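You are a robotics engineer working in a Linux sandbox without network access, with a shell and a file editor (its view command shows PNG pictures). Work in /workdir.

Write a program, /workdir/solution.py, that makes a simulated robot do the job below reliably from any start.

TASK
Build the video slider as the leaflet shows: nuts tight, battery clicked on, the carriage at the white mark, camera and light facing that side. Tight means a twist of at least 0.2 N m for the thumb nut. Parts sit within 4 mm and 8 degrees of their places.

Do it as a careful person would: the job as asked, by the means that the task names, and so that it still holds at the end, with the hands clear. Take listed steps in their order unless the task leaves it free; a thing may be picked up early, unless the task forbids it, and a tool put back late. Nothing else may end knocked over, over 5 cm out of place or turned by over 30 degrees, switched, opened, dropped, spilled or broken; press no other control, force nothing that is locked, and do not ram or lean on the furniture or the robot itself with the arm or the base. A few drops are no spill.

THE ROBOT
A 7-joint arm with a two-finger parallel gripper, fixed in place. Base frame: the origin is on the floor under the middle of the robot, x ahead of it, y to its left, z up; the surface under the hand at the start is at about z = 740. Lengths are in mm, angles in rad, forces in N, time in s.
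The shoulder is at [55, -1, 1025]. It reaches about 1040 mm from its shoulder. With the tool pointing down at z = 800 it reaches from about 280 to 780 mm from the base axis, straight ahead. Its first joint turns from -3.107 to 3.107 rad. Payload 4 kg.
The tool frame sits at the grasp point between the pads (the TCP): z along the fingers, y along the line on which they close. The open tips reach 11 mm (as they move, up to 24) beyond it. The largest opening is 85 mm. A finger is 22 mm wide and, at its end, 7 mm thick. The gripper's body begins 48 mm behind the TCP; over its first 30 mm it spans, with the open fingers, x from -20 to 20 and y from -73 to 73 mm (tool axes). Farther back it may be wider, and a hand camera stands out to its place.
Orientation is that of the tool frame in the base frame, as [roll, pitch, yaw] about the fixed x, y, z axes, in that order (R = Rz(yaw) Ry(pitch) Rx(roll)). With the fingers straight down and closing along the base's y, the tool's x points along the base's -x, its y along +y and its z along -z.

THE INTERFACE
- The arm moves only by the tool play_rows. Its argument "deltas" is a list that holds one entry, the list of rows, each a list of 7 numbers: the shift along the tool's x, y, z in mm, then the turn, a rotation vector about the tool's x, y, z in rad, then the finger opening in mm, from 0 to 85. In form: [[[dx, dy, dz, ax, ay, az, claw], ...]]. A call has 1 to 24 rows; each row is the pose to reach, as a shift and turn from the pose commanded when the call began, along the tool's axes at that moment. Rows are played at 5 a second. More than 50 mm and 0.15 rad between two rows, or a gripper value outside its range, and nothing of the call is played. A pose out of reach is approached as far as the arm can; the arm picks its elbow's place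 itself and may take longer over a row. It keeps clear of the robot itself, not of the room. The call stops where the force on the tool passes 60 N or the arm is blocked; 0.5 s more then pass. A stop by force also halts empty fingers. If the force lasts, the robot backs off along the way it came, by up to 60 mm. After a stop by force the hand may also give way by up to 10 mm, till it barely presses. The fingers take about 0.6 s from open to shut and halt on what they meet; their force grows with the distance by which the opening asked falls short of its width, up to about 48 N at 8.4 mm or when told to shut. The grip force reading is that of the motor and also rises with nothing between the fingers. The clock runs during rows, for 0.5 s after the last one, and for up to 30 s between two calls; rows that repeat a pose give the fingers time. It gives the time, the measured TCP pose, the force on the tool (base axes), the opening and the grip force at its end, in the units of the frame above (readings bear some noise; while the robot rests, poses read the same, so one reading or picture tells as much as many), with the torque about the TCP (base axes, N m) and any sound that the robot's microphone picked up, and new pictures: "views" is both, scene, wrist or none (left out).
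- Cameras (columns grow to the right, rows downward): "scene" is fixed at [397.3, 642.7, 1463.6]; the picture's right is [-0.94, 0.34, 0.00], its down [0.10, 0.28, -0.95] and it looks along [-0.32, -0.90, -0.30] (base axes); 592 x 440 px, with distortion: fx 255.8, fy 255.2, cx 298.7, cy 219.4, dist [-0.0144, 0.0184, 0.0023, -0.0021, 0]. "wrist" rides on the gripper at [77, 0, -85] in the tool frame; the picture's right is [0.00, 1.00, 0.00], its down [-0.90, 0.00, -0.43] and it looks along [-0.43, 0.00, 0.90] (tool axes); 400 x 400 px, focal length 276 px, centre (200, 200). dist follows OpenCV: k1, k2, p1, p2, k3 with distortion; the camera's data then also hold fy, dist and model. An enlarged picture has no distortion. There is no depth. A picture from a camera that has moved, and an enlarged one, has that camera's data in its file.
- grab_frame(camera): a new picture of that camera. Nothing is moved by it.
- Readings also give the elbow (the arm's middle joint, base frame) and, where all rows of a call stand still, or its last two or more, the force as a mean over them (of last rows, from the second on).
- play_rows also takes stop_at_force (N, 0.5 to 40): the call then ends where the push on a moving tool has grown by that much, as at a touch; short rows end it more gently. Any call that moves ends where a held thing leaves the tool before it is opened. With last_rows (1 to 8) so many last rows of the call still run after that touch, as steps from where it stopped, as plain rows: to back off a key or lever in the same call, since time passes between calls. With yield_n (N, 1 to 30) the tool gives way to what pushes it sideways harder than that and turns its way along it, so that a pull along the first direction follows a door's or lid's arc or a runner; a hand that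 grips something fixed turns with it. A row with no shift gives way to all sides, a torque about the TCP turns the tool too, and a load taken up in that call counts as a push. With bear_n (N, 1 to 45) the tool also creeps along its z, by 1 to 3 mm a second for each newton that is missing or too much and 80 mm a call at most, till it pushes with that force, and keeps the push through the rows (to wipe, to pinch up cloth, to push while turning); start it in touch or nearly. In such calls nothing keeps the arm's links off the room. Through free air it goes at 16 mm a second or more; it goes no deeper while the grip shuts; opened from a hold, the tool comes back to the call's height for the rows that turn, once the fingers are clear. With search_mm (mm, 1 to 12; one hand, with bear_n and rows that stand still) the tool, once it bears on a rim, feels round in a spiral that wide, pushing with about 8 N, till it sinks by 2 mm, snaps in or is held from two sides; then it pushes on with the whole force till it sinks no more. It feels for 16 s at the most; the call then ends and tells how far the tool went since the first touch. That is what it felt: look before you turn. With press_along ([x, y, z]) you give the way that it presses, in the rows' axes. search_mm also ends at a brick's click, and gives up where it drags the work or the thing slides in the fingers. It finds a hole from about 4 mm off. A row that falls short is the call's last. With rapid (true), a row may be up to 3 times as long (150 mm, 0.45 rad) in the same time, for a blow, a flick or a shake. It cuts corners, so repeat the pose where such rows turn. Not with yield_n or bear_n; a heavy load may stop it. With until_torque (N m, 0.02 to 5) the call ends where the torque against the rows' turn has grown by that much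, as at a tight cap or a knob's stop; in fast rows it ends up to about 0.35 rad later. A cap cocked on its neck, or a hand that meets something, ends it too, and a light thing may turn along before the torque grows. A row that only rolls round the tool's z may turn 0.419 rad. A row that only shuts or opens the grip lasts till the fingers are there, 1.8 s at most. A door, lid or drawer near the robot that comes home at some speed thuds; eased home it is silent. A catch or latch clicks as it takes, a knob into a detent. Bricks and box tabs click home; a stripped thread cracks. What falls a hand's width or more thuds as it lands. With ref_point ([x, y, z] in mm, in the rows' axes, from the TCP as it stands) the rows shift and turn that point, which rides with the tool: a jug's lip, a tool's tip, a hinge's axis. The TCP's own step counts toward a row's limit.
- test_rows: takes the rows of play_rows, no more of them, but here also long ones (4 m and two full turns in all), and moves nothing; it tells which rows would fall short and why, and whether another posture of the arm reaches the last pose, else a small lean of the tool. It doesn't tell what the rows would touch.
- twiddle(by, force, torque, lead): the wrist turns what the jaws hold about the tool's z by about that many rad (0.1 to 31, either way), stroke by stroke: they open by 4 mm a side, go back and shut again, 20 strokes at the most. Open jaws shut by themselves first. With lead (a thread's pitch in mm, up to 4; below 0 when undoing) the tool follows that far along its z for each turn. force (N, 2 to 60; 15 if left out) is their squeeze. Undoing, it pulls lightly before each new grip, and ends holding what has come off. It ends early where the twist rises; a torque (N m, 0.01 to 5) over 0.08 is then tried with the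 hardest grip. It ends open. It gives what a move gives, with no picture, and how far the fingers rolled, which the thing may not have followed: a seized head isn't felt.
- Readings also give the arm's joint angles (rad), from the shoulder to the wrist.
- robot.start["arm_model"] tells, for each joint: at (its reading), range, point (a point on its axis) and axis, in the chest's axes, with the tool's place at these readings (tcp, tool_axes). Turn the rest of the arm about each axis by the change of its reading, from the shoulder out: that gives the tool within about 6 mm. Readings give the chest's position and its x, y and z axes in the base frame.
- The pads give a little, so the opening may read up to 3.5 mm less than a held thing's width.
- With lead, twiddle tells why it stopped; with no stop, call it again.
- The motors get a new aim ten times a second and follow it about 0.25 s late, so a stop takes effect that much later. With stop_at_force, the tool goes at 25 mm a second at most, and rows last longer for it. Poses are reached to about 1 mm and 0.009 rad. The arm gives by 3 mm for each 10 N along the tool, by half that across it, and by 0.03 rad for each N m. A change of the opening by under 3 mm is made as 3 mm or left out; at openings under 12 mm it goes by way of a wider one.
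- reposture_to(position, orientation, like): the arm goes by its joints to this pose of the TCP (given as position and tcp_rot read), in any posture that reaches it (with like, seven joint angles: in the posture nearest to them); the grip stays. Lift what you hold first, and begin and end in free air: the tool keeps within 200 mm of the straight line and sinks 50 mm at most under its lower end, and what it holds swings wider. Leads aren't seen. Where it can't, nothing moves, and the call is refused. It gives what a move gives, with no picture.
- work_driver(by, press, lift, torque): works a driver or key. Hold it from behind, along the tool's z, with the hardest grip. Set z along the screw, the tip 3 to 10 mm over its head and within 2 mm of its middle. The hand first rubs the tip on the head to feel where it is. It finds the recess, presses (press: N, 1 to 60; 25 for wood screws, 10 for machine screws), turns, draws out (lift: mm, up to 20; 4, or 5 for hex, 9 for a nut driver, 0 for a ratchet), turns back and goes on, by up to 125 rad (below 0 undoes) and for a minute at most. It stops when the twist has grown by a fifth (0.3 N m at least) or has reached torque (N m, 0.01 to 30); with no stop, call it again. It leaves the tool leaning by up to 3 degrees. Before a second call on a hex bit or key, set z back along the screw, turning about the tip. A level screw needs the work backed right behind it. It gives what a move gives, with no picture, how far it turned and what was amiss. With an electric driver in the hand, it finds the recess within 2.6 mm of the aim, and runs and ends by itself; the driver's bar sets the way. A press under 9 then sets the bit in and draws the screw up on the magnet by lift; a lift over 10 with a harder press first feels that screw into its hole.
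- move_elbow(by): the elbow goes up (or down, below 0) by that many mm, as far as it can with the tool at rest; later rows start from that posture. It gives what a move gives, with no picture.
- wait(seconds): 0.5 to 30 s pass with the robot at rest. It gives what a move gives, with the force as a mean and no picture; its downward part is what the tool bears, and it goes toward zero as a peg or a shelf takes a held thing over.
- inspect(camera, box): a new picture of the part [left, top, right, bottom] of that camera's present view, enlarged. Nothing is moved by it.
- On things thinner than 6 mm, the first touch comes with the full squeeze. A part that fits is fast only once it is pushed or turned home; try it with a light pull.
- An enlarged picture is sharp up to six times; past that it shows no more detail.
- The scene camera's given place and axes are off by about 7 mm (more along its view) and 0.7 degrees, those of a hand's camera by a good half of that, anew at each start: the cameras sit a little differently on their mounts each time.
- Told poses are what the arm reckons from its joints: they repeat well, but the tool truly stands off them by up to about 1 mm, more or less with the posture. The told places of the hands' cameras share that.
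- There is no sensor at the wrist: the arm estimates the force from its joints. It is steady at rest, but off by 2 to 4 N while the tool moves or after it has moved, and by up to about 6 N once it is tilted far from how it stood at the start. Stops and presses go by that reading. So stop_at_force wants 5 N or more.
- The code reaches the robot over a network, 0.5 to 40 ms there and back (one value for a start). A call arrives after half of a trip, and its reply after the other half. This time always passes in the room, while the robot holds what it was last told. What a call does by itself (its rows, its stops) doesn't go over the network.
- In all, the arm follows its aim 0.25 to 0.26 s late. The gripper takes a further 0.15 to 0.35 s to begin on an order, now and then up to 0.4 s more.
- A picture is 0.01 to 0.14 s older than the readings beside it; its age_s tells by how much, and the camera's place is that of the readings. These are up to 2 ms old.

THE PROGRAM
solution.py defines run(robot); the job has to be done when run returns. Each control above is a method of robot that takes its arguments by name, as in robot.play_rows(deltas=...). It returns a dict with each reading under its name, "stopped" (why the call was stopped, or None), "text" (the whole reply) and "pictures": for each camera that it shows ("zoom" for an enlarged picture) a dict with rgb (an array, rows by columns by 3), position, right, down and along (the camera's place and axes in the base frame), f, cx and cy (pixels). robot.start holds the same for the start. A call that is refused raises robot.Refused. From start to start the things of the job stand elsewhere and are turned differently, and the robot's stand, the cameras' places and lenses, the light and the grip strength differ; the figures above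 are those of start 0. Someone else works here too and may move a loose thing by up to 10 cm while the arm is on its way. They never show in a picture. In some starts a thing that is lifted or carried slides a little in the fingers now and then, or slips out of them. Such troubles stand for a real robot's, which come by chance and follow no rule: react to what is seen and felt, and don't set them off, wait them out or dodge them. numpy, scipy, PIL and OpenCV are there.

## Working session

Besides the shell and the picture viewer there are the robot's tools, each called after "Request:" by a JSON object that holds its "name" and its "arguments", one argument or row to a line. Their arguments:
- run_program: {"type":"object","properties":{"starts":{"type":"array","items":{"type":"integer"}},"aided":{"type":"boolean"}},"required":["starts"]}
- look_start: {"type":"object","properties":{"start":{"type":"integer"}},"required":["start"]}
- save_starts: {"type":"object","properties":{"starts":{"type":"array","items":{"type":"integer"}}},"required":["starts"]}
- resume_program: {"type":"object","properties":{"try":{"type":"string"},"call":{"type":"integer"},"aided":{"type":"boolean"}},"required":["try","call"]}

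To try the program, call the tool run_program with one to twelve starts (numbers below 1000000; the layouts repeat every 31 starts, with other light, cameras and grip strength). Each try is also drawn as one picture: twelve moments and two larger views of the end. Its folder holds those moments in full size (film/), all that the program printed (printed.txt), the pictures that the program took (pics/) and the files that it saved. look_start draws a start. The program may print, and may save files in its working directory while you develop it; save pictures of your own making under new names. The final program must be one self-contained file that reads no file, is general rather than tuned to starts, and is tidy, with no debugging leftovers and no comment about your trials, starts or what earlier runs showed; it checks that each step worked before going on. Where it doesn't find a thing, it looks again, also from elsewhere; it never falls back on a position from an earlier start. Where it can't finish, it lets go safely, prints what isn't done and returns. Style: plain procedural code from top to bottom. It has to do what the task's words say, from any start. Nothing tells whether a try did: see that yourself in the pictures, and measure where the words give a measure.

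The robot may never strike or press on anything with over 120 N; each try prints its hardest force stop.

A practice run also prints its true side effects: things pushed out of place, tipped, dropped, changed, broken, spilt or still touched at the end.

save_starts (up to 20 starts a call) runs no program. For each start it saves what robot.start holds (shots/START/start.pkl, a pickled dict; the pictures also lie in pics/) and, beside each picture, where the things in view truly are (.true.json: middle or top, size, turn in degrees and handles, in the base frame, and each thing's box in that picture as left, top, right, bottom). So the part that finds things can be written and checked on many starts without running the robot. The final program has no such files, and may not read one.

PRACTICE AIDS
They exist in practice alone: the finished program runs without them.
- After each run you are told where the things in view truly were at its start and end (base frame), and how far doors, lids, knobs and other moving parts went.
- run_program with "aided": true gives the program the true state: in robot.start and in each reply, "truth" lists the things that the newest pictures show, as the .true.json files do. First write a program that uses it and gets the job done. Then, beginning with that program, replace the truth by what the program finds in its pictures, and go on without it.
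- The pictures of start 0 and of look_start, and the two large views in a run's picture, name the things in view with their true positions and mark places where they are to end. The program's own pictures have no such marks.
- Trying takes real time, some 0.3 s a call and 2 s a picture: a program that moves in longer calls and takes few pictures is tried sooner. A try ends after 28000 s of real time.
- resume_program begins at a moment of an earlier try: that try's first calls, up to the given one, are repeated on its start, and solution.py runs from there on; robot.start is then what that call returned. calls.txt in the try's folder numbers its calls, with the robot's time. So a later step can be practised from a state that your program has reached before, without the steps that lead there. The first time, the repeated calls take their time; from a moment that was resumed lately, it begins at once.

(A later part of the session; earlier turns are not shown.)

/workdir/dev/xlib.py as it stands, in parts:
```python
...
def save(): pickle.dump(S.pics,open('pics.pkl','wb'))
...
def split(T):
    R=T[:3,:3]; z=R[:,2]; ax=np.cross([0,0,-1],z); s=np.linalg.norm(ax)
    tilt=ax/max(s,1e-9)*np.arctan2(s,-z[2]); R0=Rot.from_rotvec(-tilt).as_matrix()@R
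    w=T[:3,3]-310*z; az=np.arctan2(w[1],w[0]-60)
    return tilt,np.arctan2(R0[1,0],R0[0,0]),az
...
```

View /workdir/runs/046_start403/film.png

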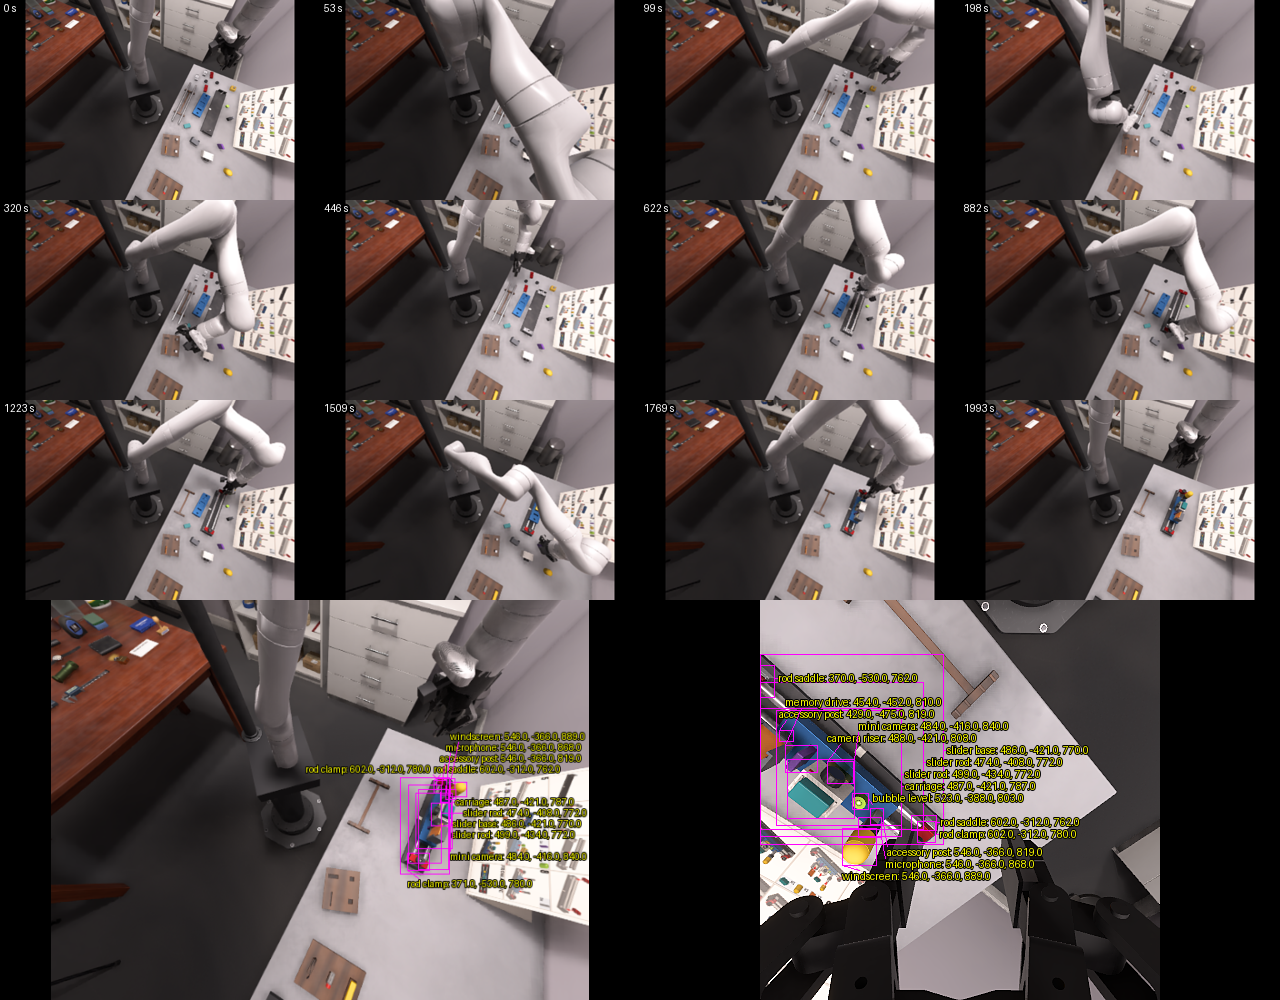

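```bash
cd /workdir && for d in runs/046_start*; do cmp solution.py $d/solution.py && echo "$d same file; $(ls $d/pics/*.png | wc -l) pics; last: $(ls $d/pics/*.png | tail -4 | xargs -n1 basename | tr '\n' ' ')"; done; ls runs/046_start403/film; tail -n 25 runs/046_start403/calls.txt | cut -c1-200; sed -n '/^def run(robot)/,$p' solution.py
```

```text
runs/046_start403 same file; 246 pics; last: 845_zoom.png 847_zoom.png 849_zoom.png 851_zoom.png 
runs/046_start407 same file; 238 pics; last: 827_zoom.png 829_zoom.png 831_zoom.png 833_zoom.png 
runs/046_start414 same file; 240 pics; last: 826_zoom.png 828_zoom.png 830_zoom.png 833_zoom.png 
runs/046_start419 same file; 246 pics; last: 824_zoom.png 827_zoom.png 829_zoom.png 831_zoom.png 
runs/046_start426 same file; 242 pics; last: 833_zoom.png 835_zoom.png 837_zoom.png 839_zoom.png 
runs/046_start440 same file; 228 pics; last: 799_zoom.png 802_zoom.png 804_zoom.png 807_zoom.png 
runs/046_start453 same file; 230 pics; last: 808_zoom.png 811_zoom.png 813_zoom.png 815_zoom.png 
runs/046_start461 same file; 251 pics; last: 846_zoom.png 848_zoom.png 851_zoom.png 853_zoom.png 
runs/046_start477 same file; 265 pics; last: 881_zoom.png 883_zoom.png 896_zoom.png 898_zoom.png 
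runs/046_start495 same file; 238 pics; last: 809_zoom.png 812_zoom.png 814_zoom.png 816_zoom.png 
00_0s.png
01_53s.png
02_99s.png
03_198s.png
04_320s.png
05_446s.png
06_622s.png
07_882s.png
08_1223s.png
09_1509s.png
10_1769s.png
11_1993s.png
770 1939.8 s play_rows
771 1941.5 s play_rows
772 1943.7 s play_rows
773 1944.6 s play_rows
774 1945.5 s play_rows
775 1947.4 s play_rows
776 1949.5 s play_rows
777 1952.1 s play_rows
778 1952.1 s inspect
779 1955.7 s play_rows
780 1955.7 s inspect
781 1962.2 s play_rows
782 1963.2 s play_rows
783 1963.2 s inspect
784 1967.9 s play_rows
785 1967.9 s inspect
786 1973.4 s play_rows
787 1973.4 s inspect
788 1978.5 s play_rows
789 1978.5 s inspect
790 1982.7 s play_rows
791 1982.7 s inspect
792 1987.2 s play_rows
793 1987.2 s inspect
794 1992.7 s play_rows
def run(robot):
    begin(robot)
    undone = build()
    insist(travel, state.home)
    print('Not done: ' + ', '.join(undone) + '.' if undone else 'The slider is built.')
```

```bash
cd /workdir && python3 - <<'E'
import glob
from PIL import Image, ImageDraw
ds=sorted(glob.glob('runs/046_start*'))
for k,part in enumerate((ds[:5],ds[5:])):
    S=320
    im=Image.new('RGB',(S*6,S*5))
    for r,d in enumerate(part):
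        fs=sorted(glob.glob(d+'/pics/*.png'))[-6:]
        for c,f in enumerate(fs):
            p=Image.open(f).convert('RGB').resize((S,S),Image.LANCZOS)
            ImageDraw.Draw(p).text((4,4),d[-3:]+' '+f.split('/')[-1][:3],fill=(255,0,0))
            im.paste(p,(c*S,r*S))
    im.save(f'/tmp/end046_{k}.png')
E
```

```text
(no output)
```

View /tmp/end046_0.png

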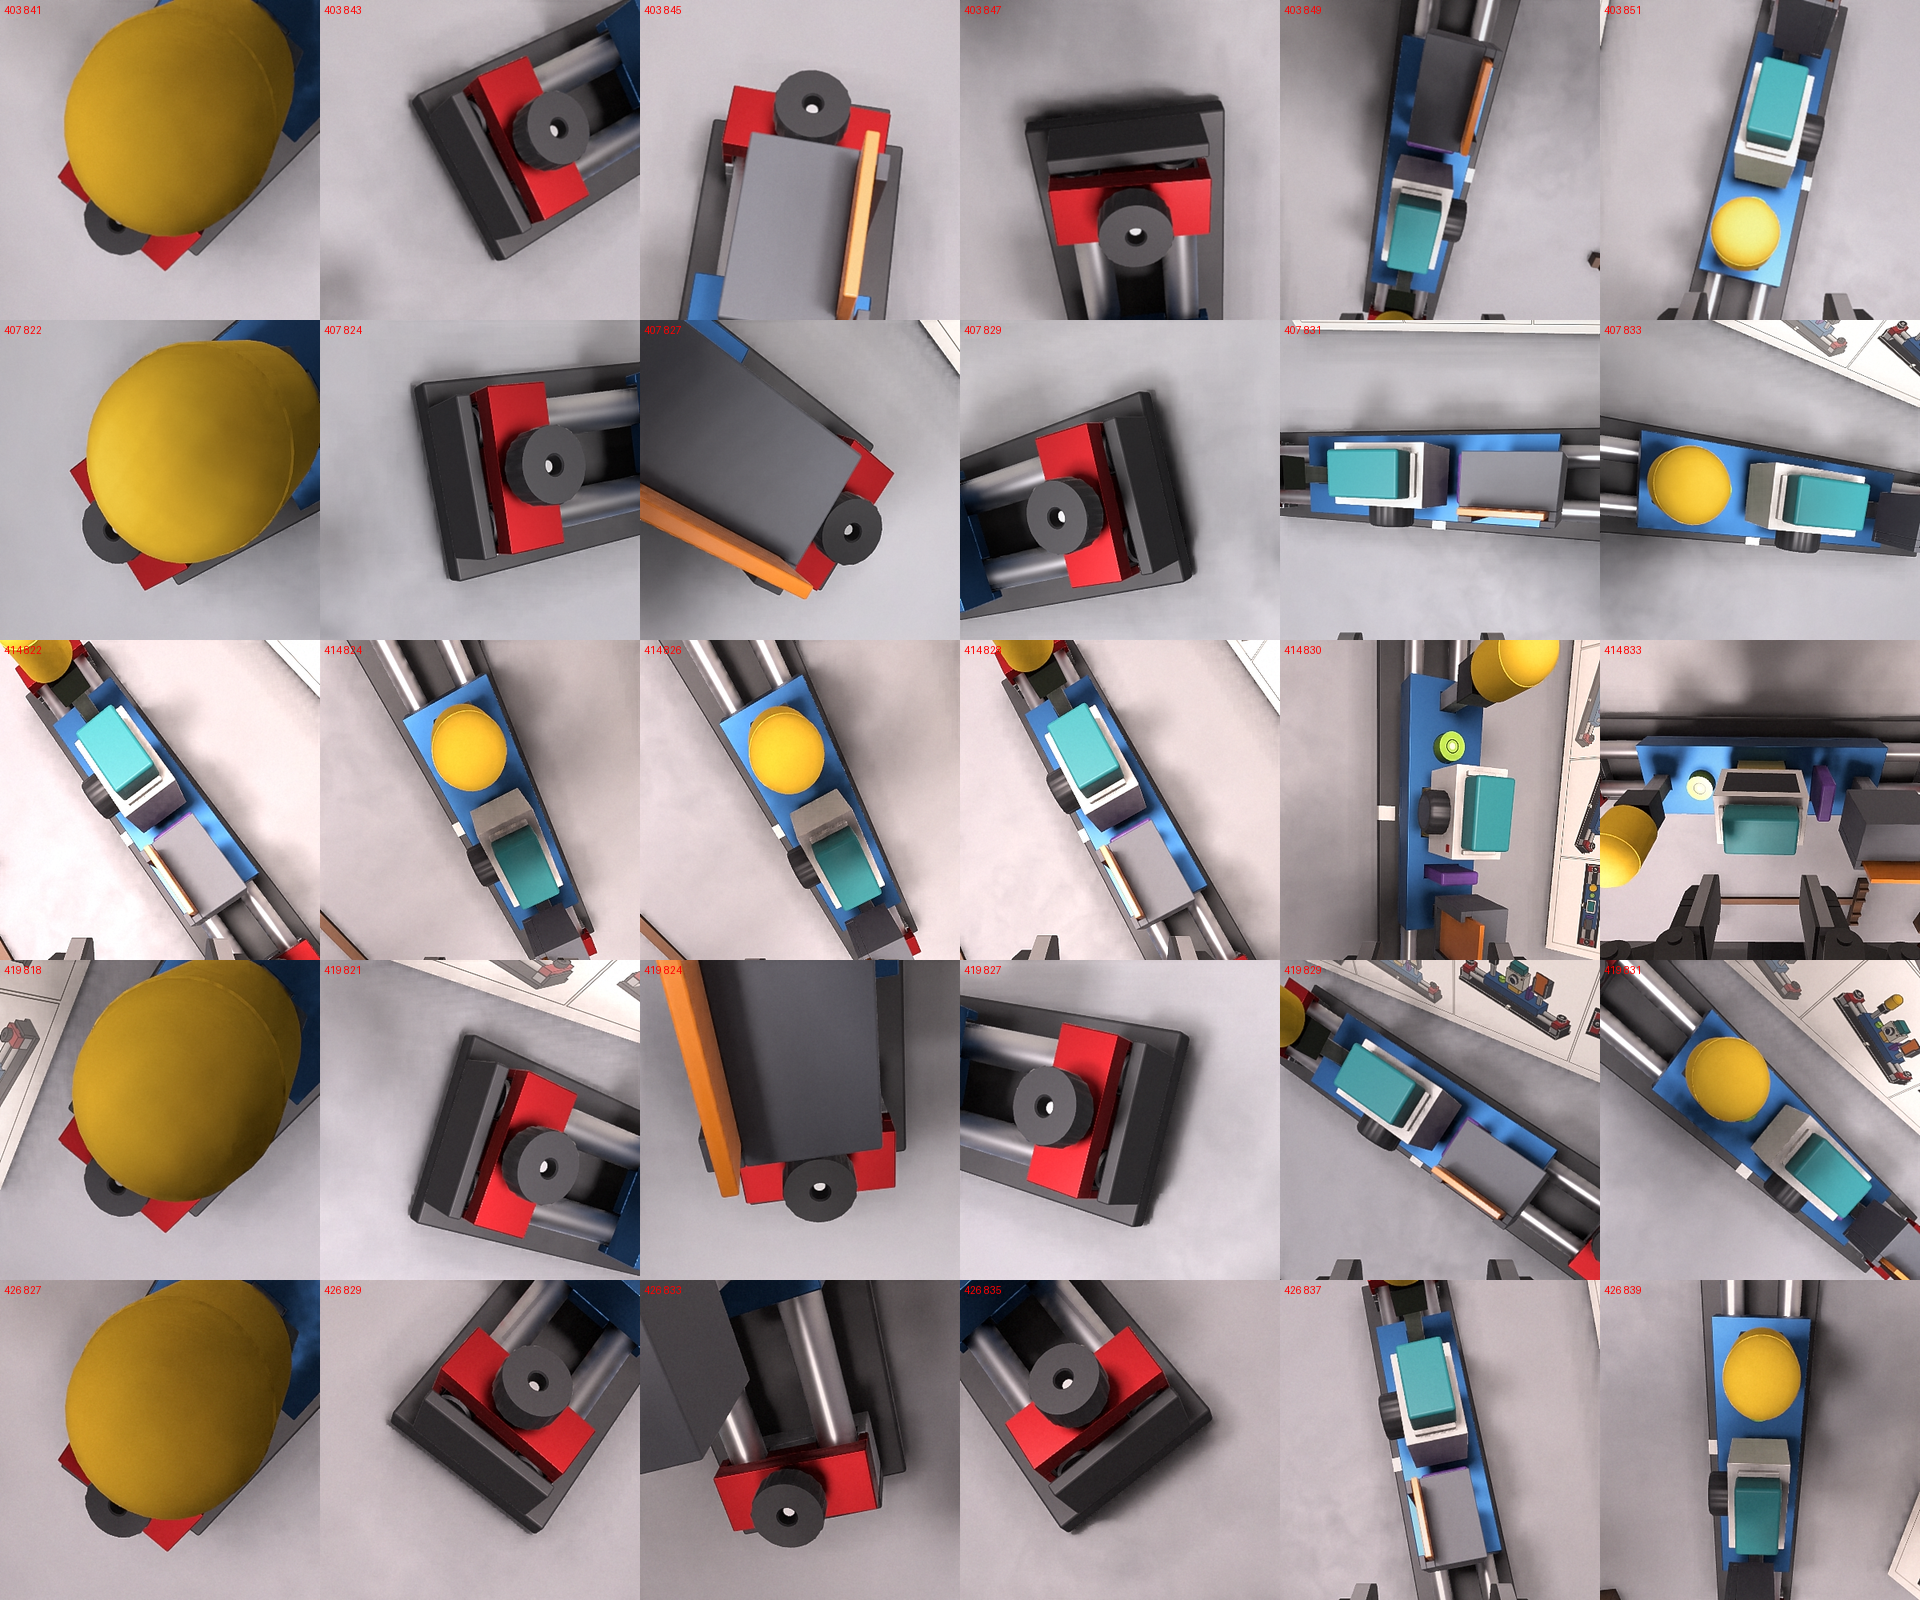

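View /tmp/end046_1.png

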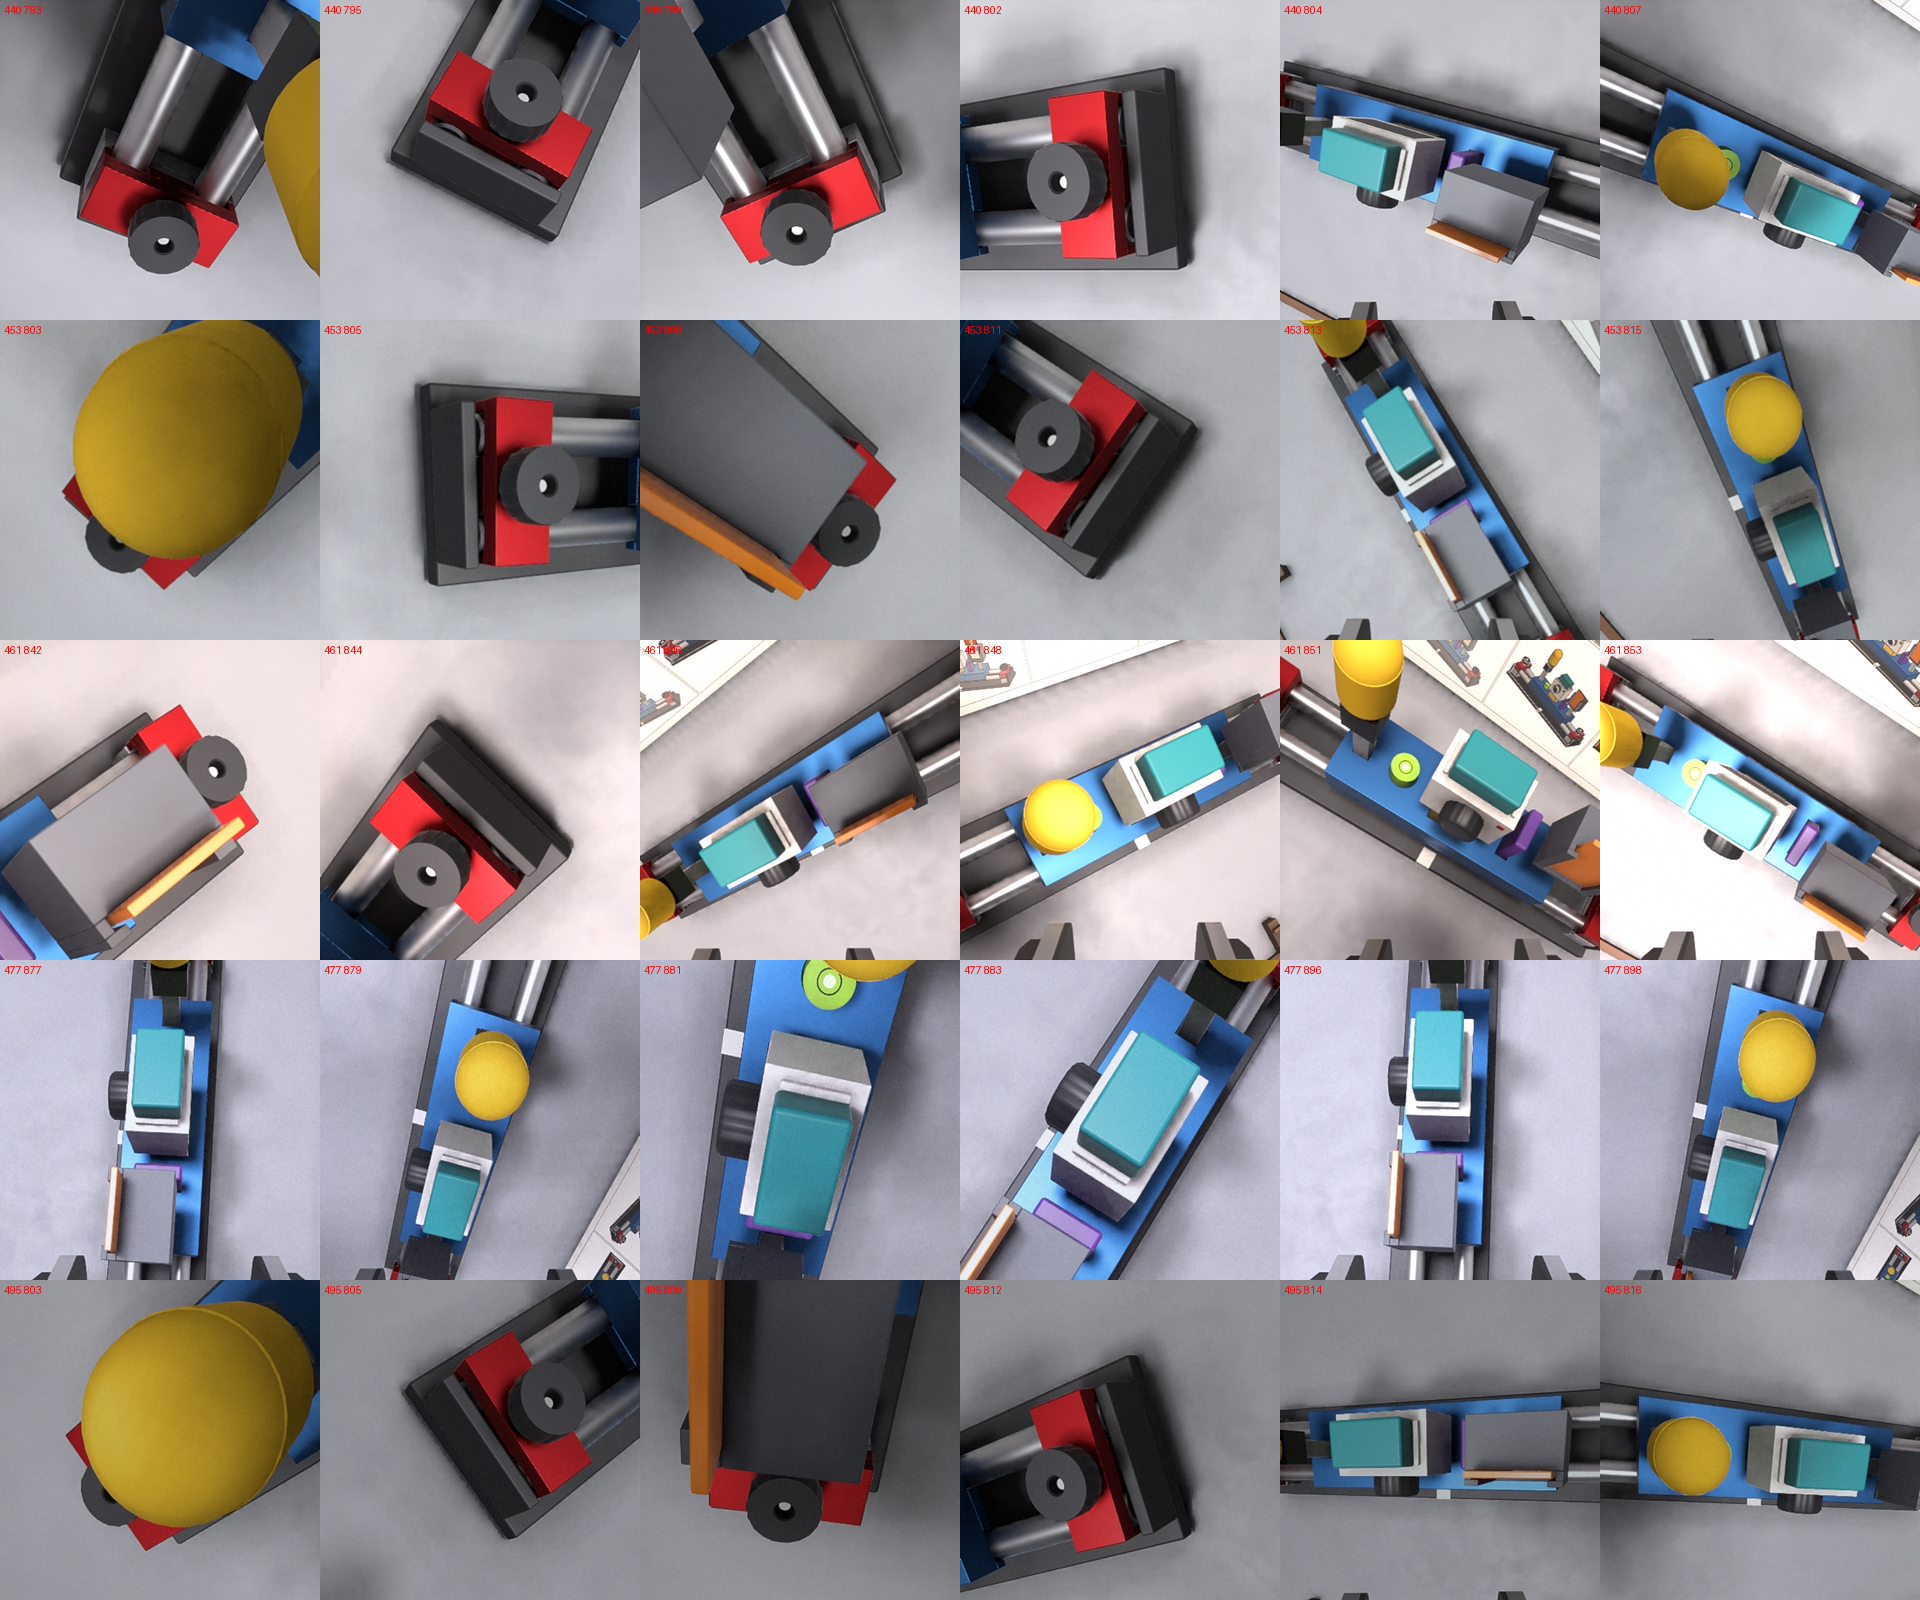

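```bash
cd /workdir && python3 - <<'E'
import glob
from PIL import Image, ImageDraw
S=240
im=Image.new('RGB',(S*8,S*3))
for r,s in enumerate((414,461,477)):
    fs=sorted(glob.glob(f'runs/046_start{s}/pics/*.png'))[-12:-4]
    for c,f in enumerate(fs):
        p=Image.open(f).convert('RGB').resize((S,S),Image.LANCZOS)
        ImageDraw.Draw(p).text((4,4),f'{s} '+f.split('/')[-1][:3],fill=(255,0,0))
        im.paste(p,(c*S,r*S))
im.save('/tmp/end046_2.png')
E
```

```text
(no output)
```

View /tmp/end046_2.png

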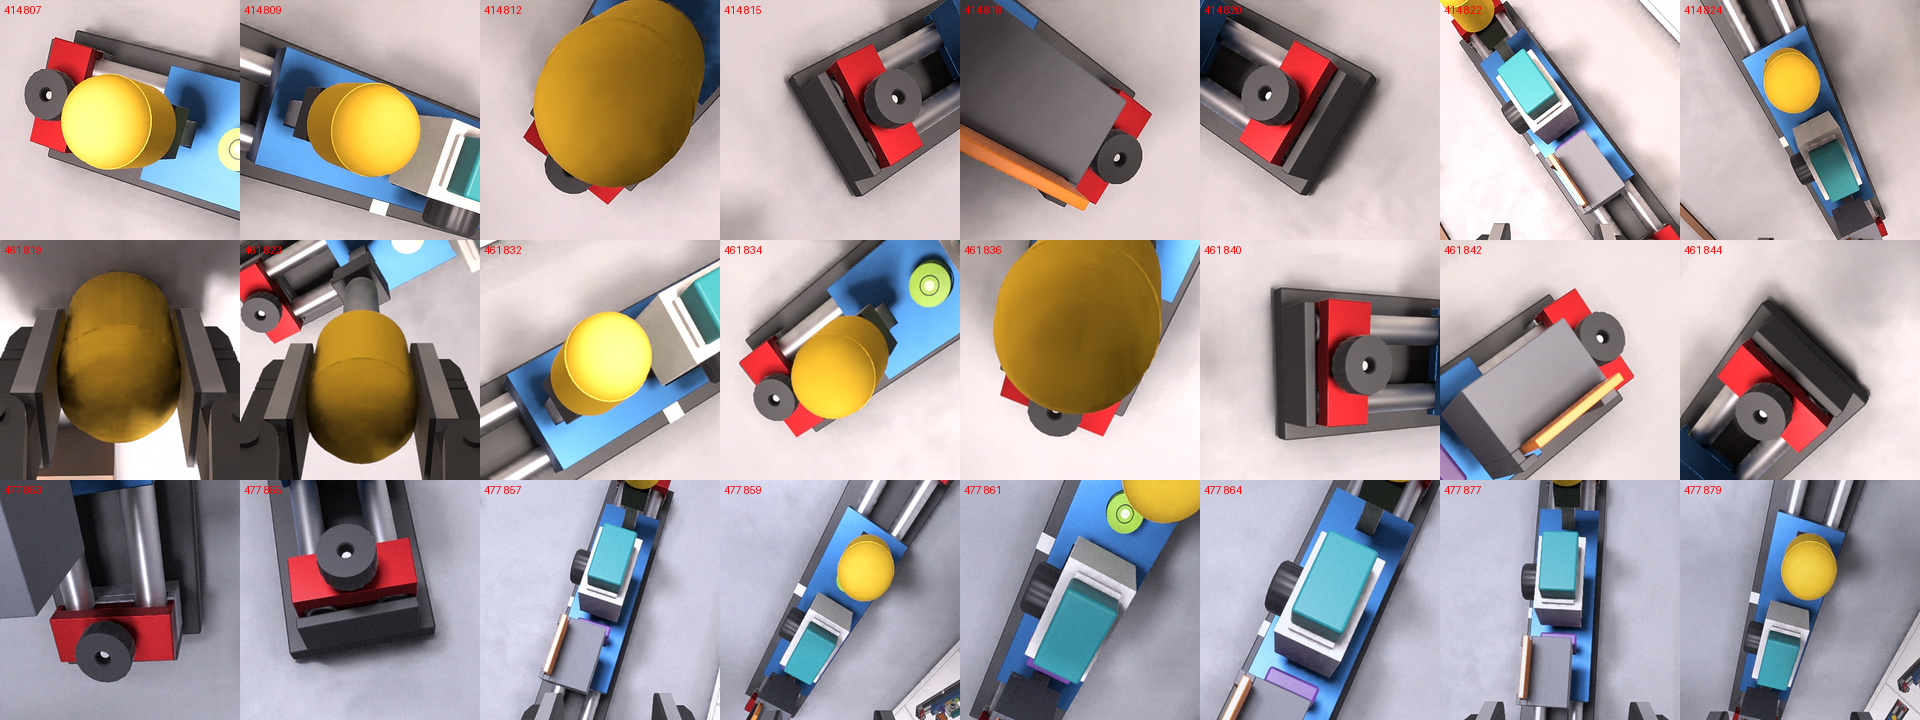

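```bash
cd /workdir && python3 - <<'E'
import glob
from PIL import Image, ImageDraw
S=300
im=Image.new('RGB',(S*4,S))
for c,f in enumerate(sorted(glob.glob('runs/046_start477/pics/*.png'))[-16:-12]):
    p=Image.open(f).convert('RGB').resize((S,S),Image.LANCZOS)
    ImageDraw.Draw(p).text((4,4),f.split('/')[-1][:3],fill=(255,0,0))
    im.paste(p,(c*S,0))
im.save('/tmp/end046_3.png')
E
```

```text
(no output)
```

View /tmp/end046_3.png

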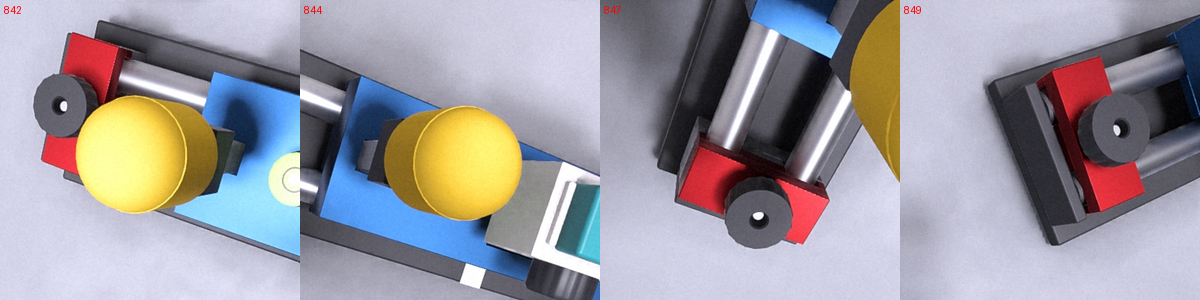

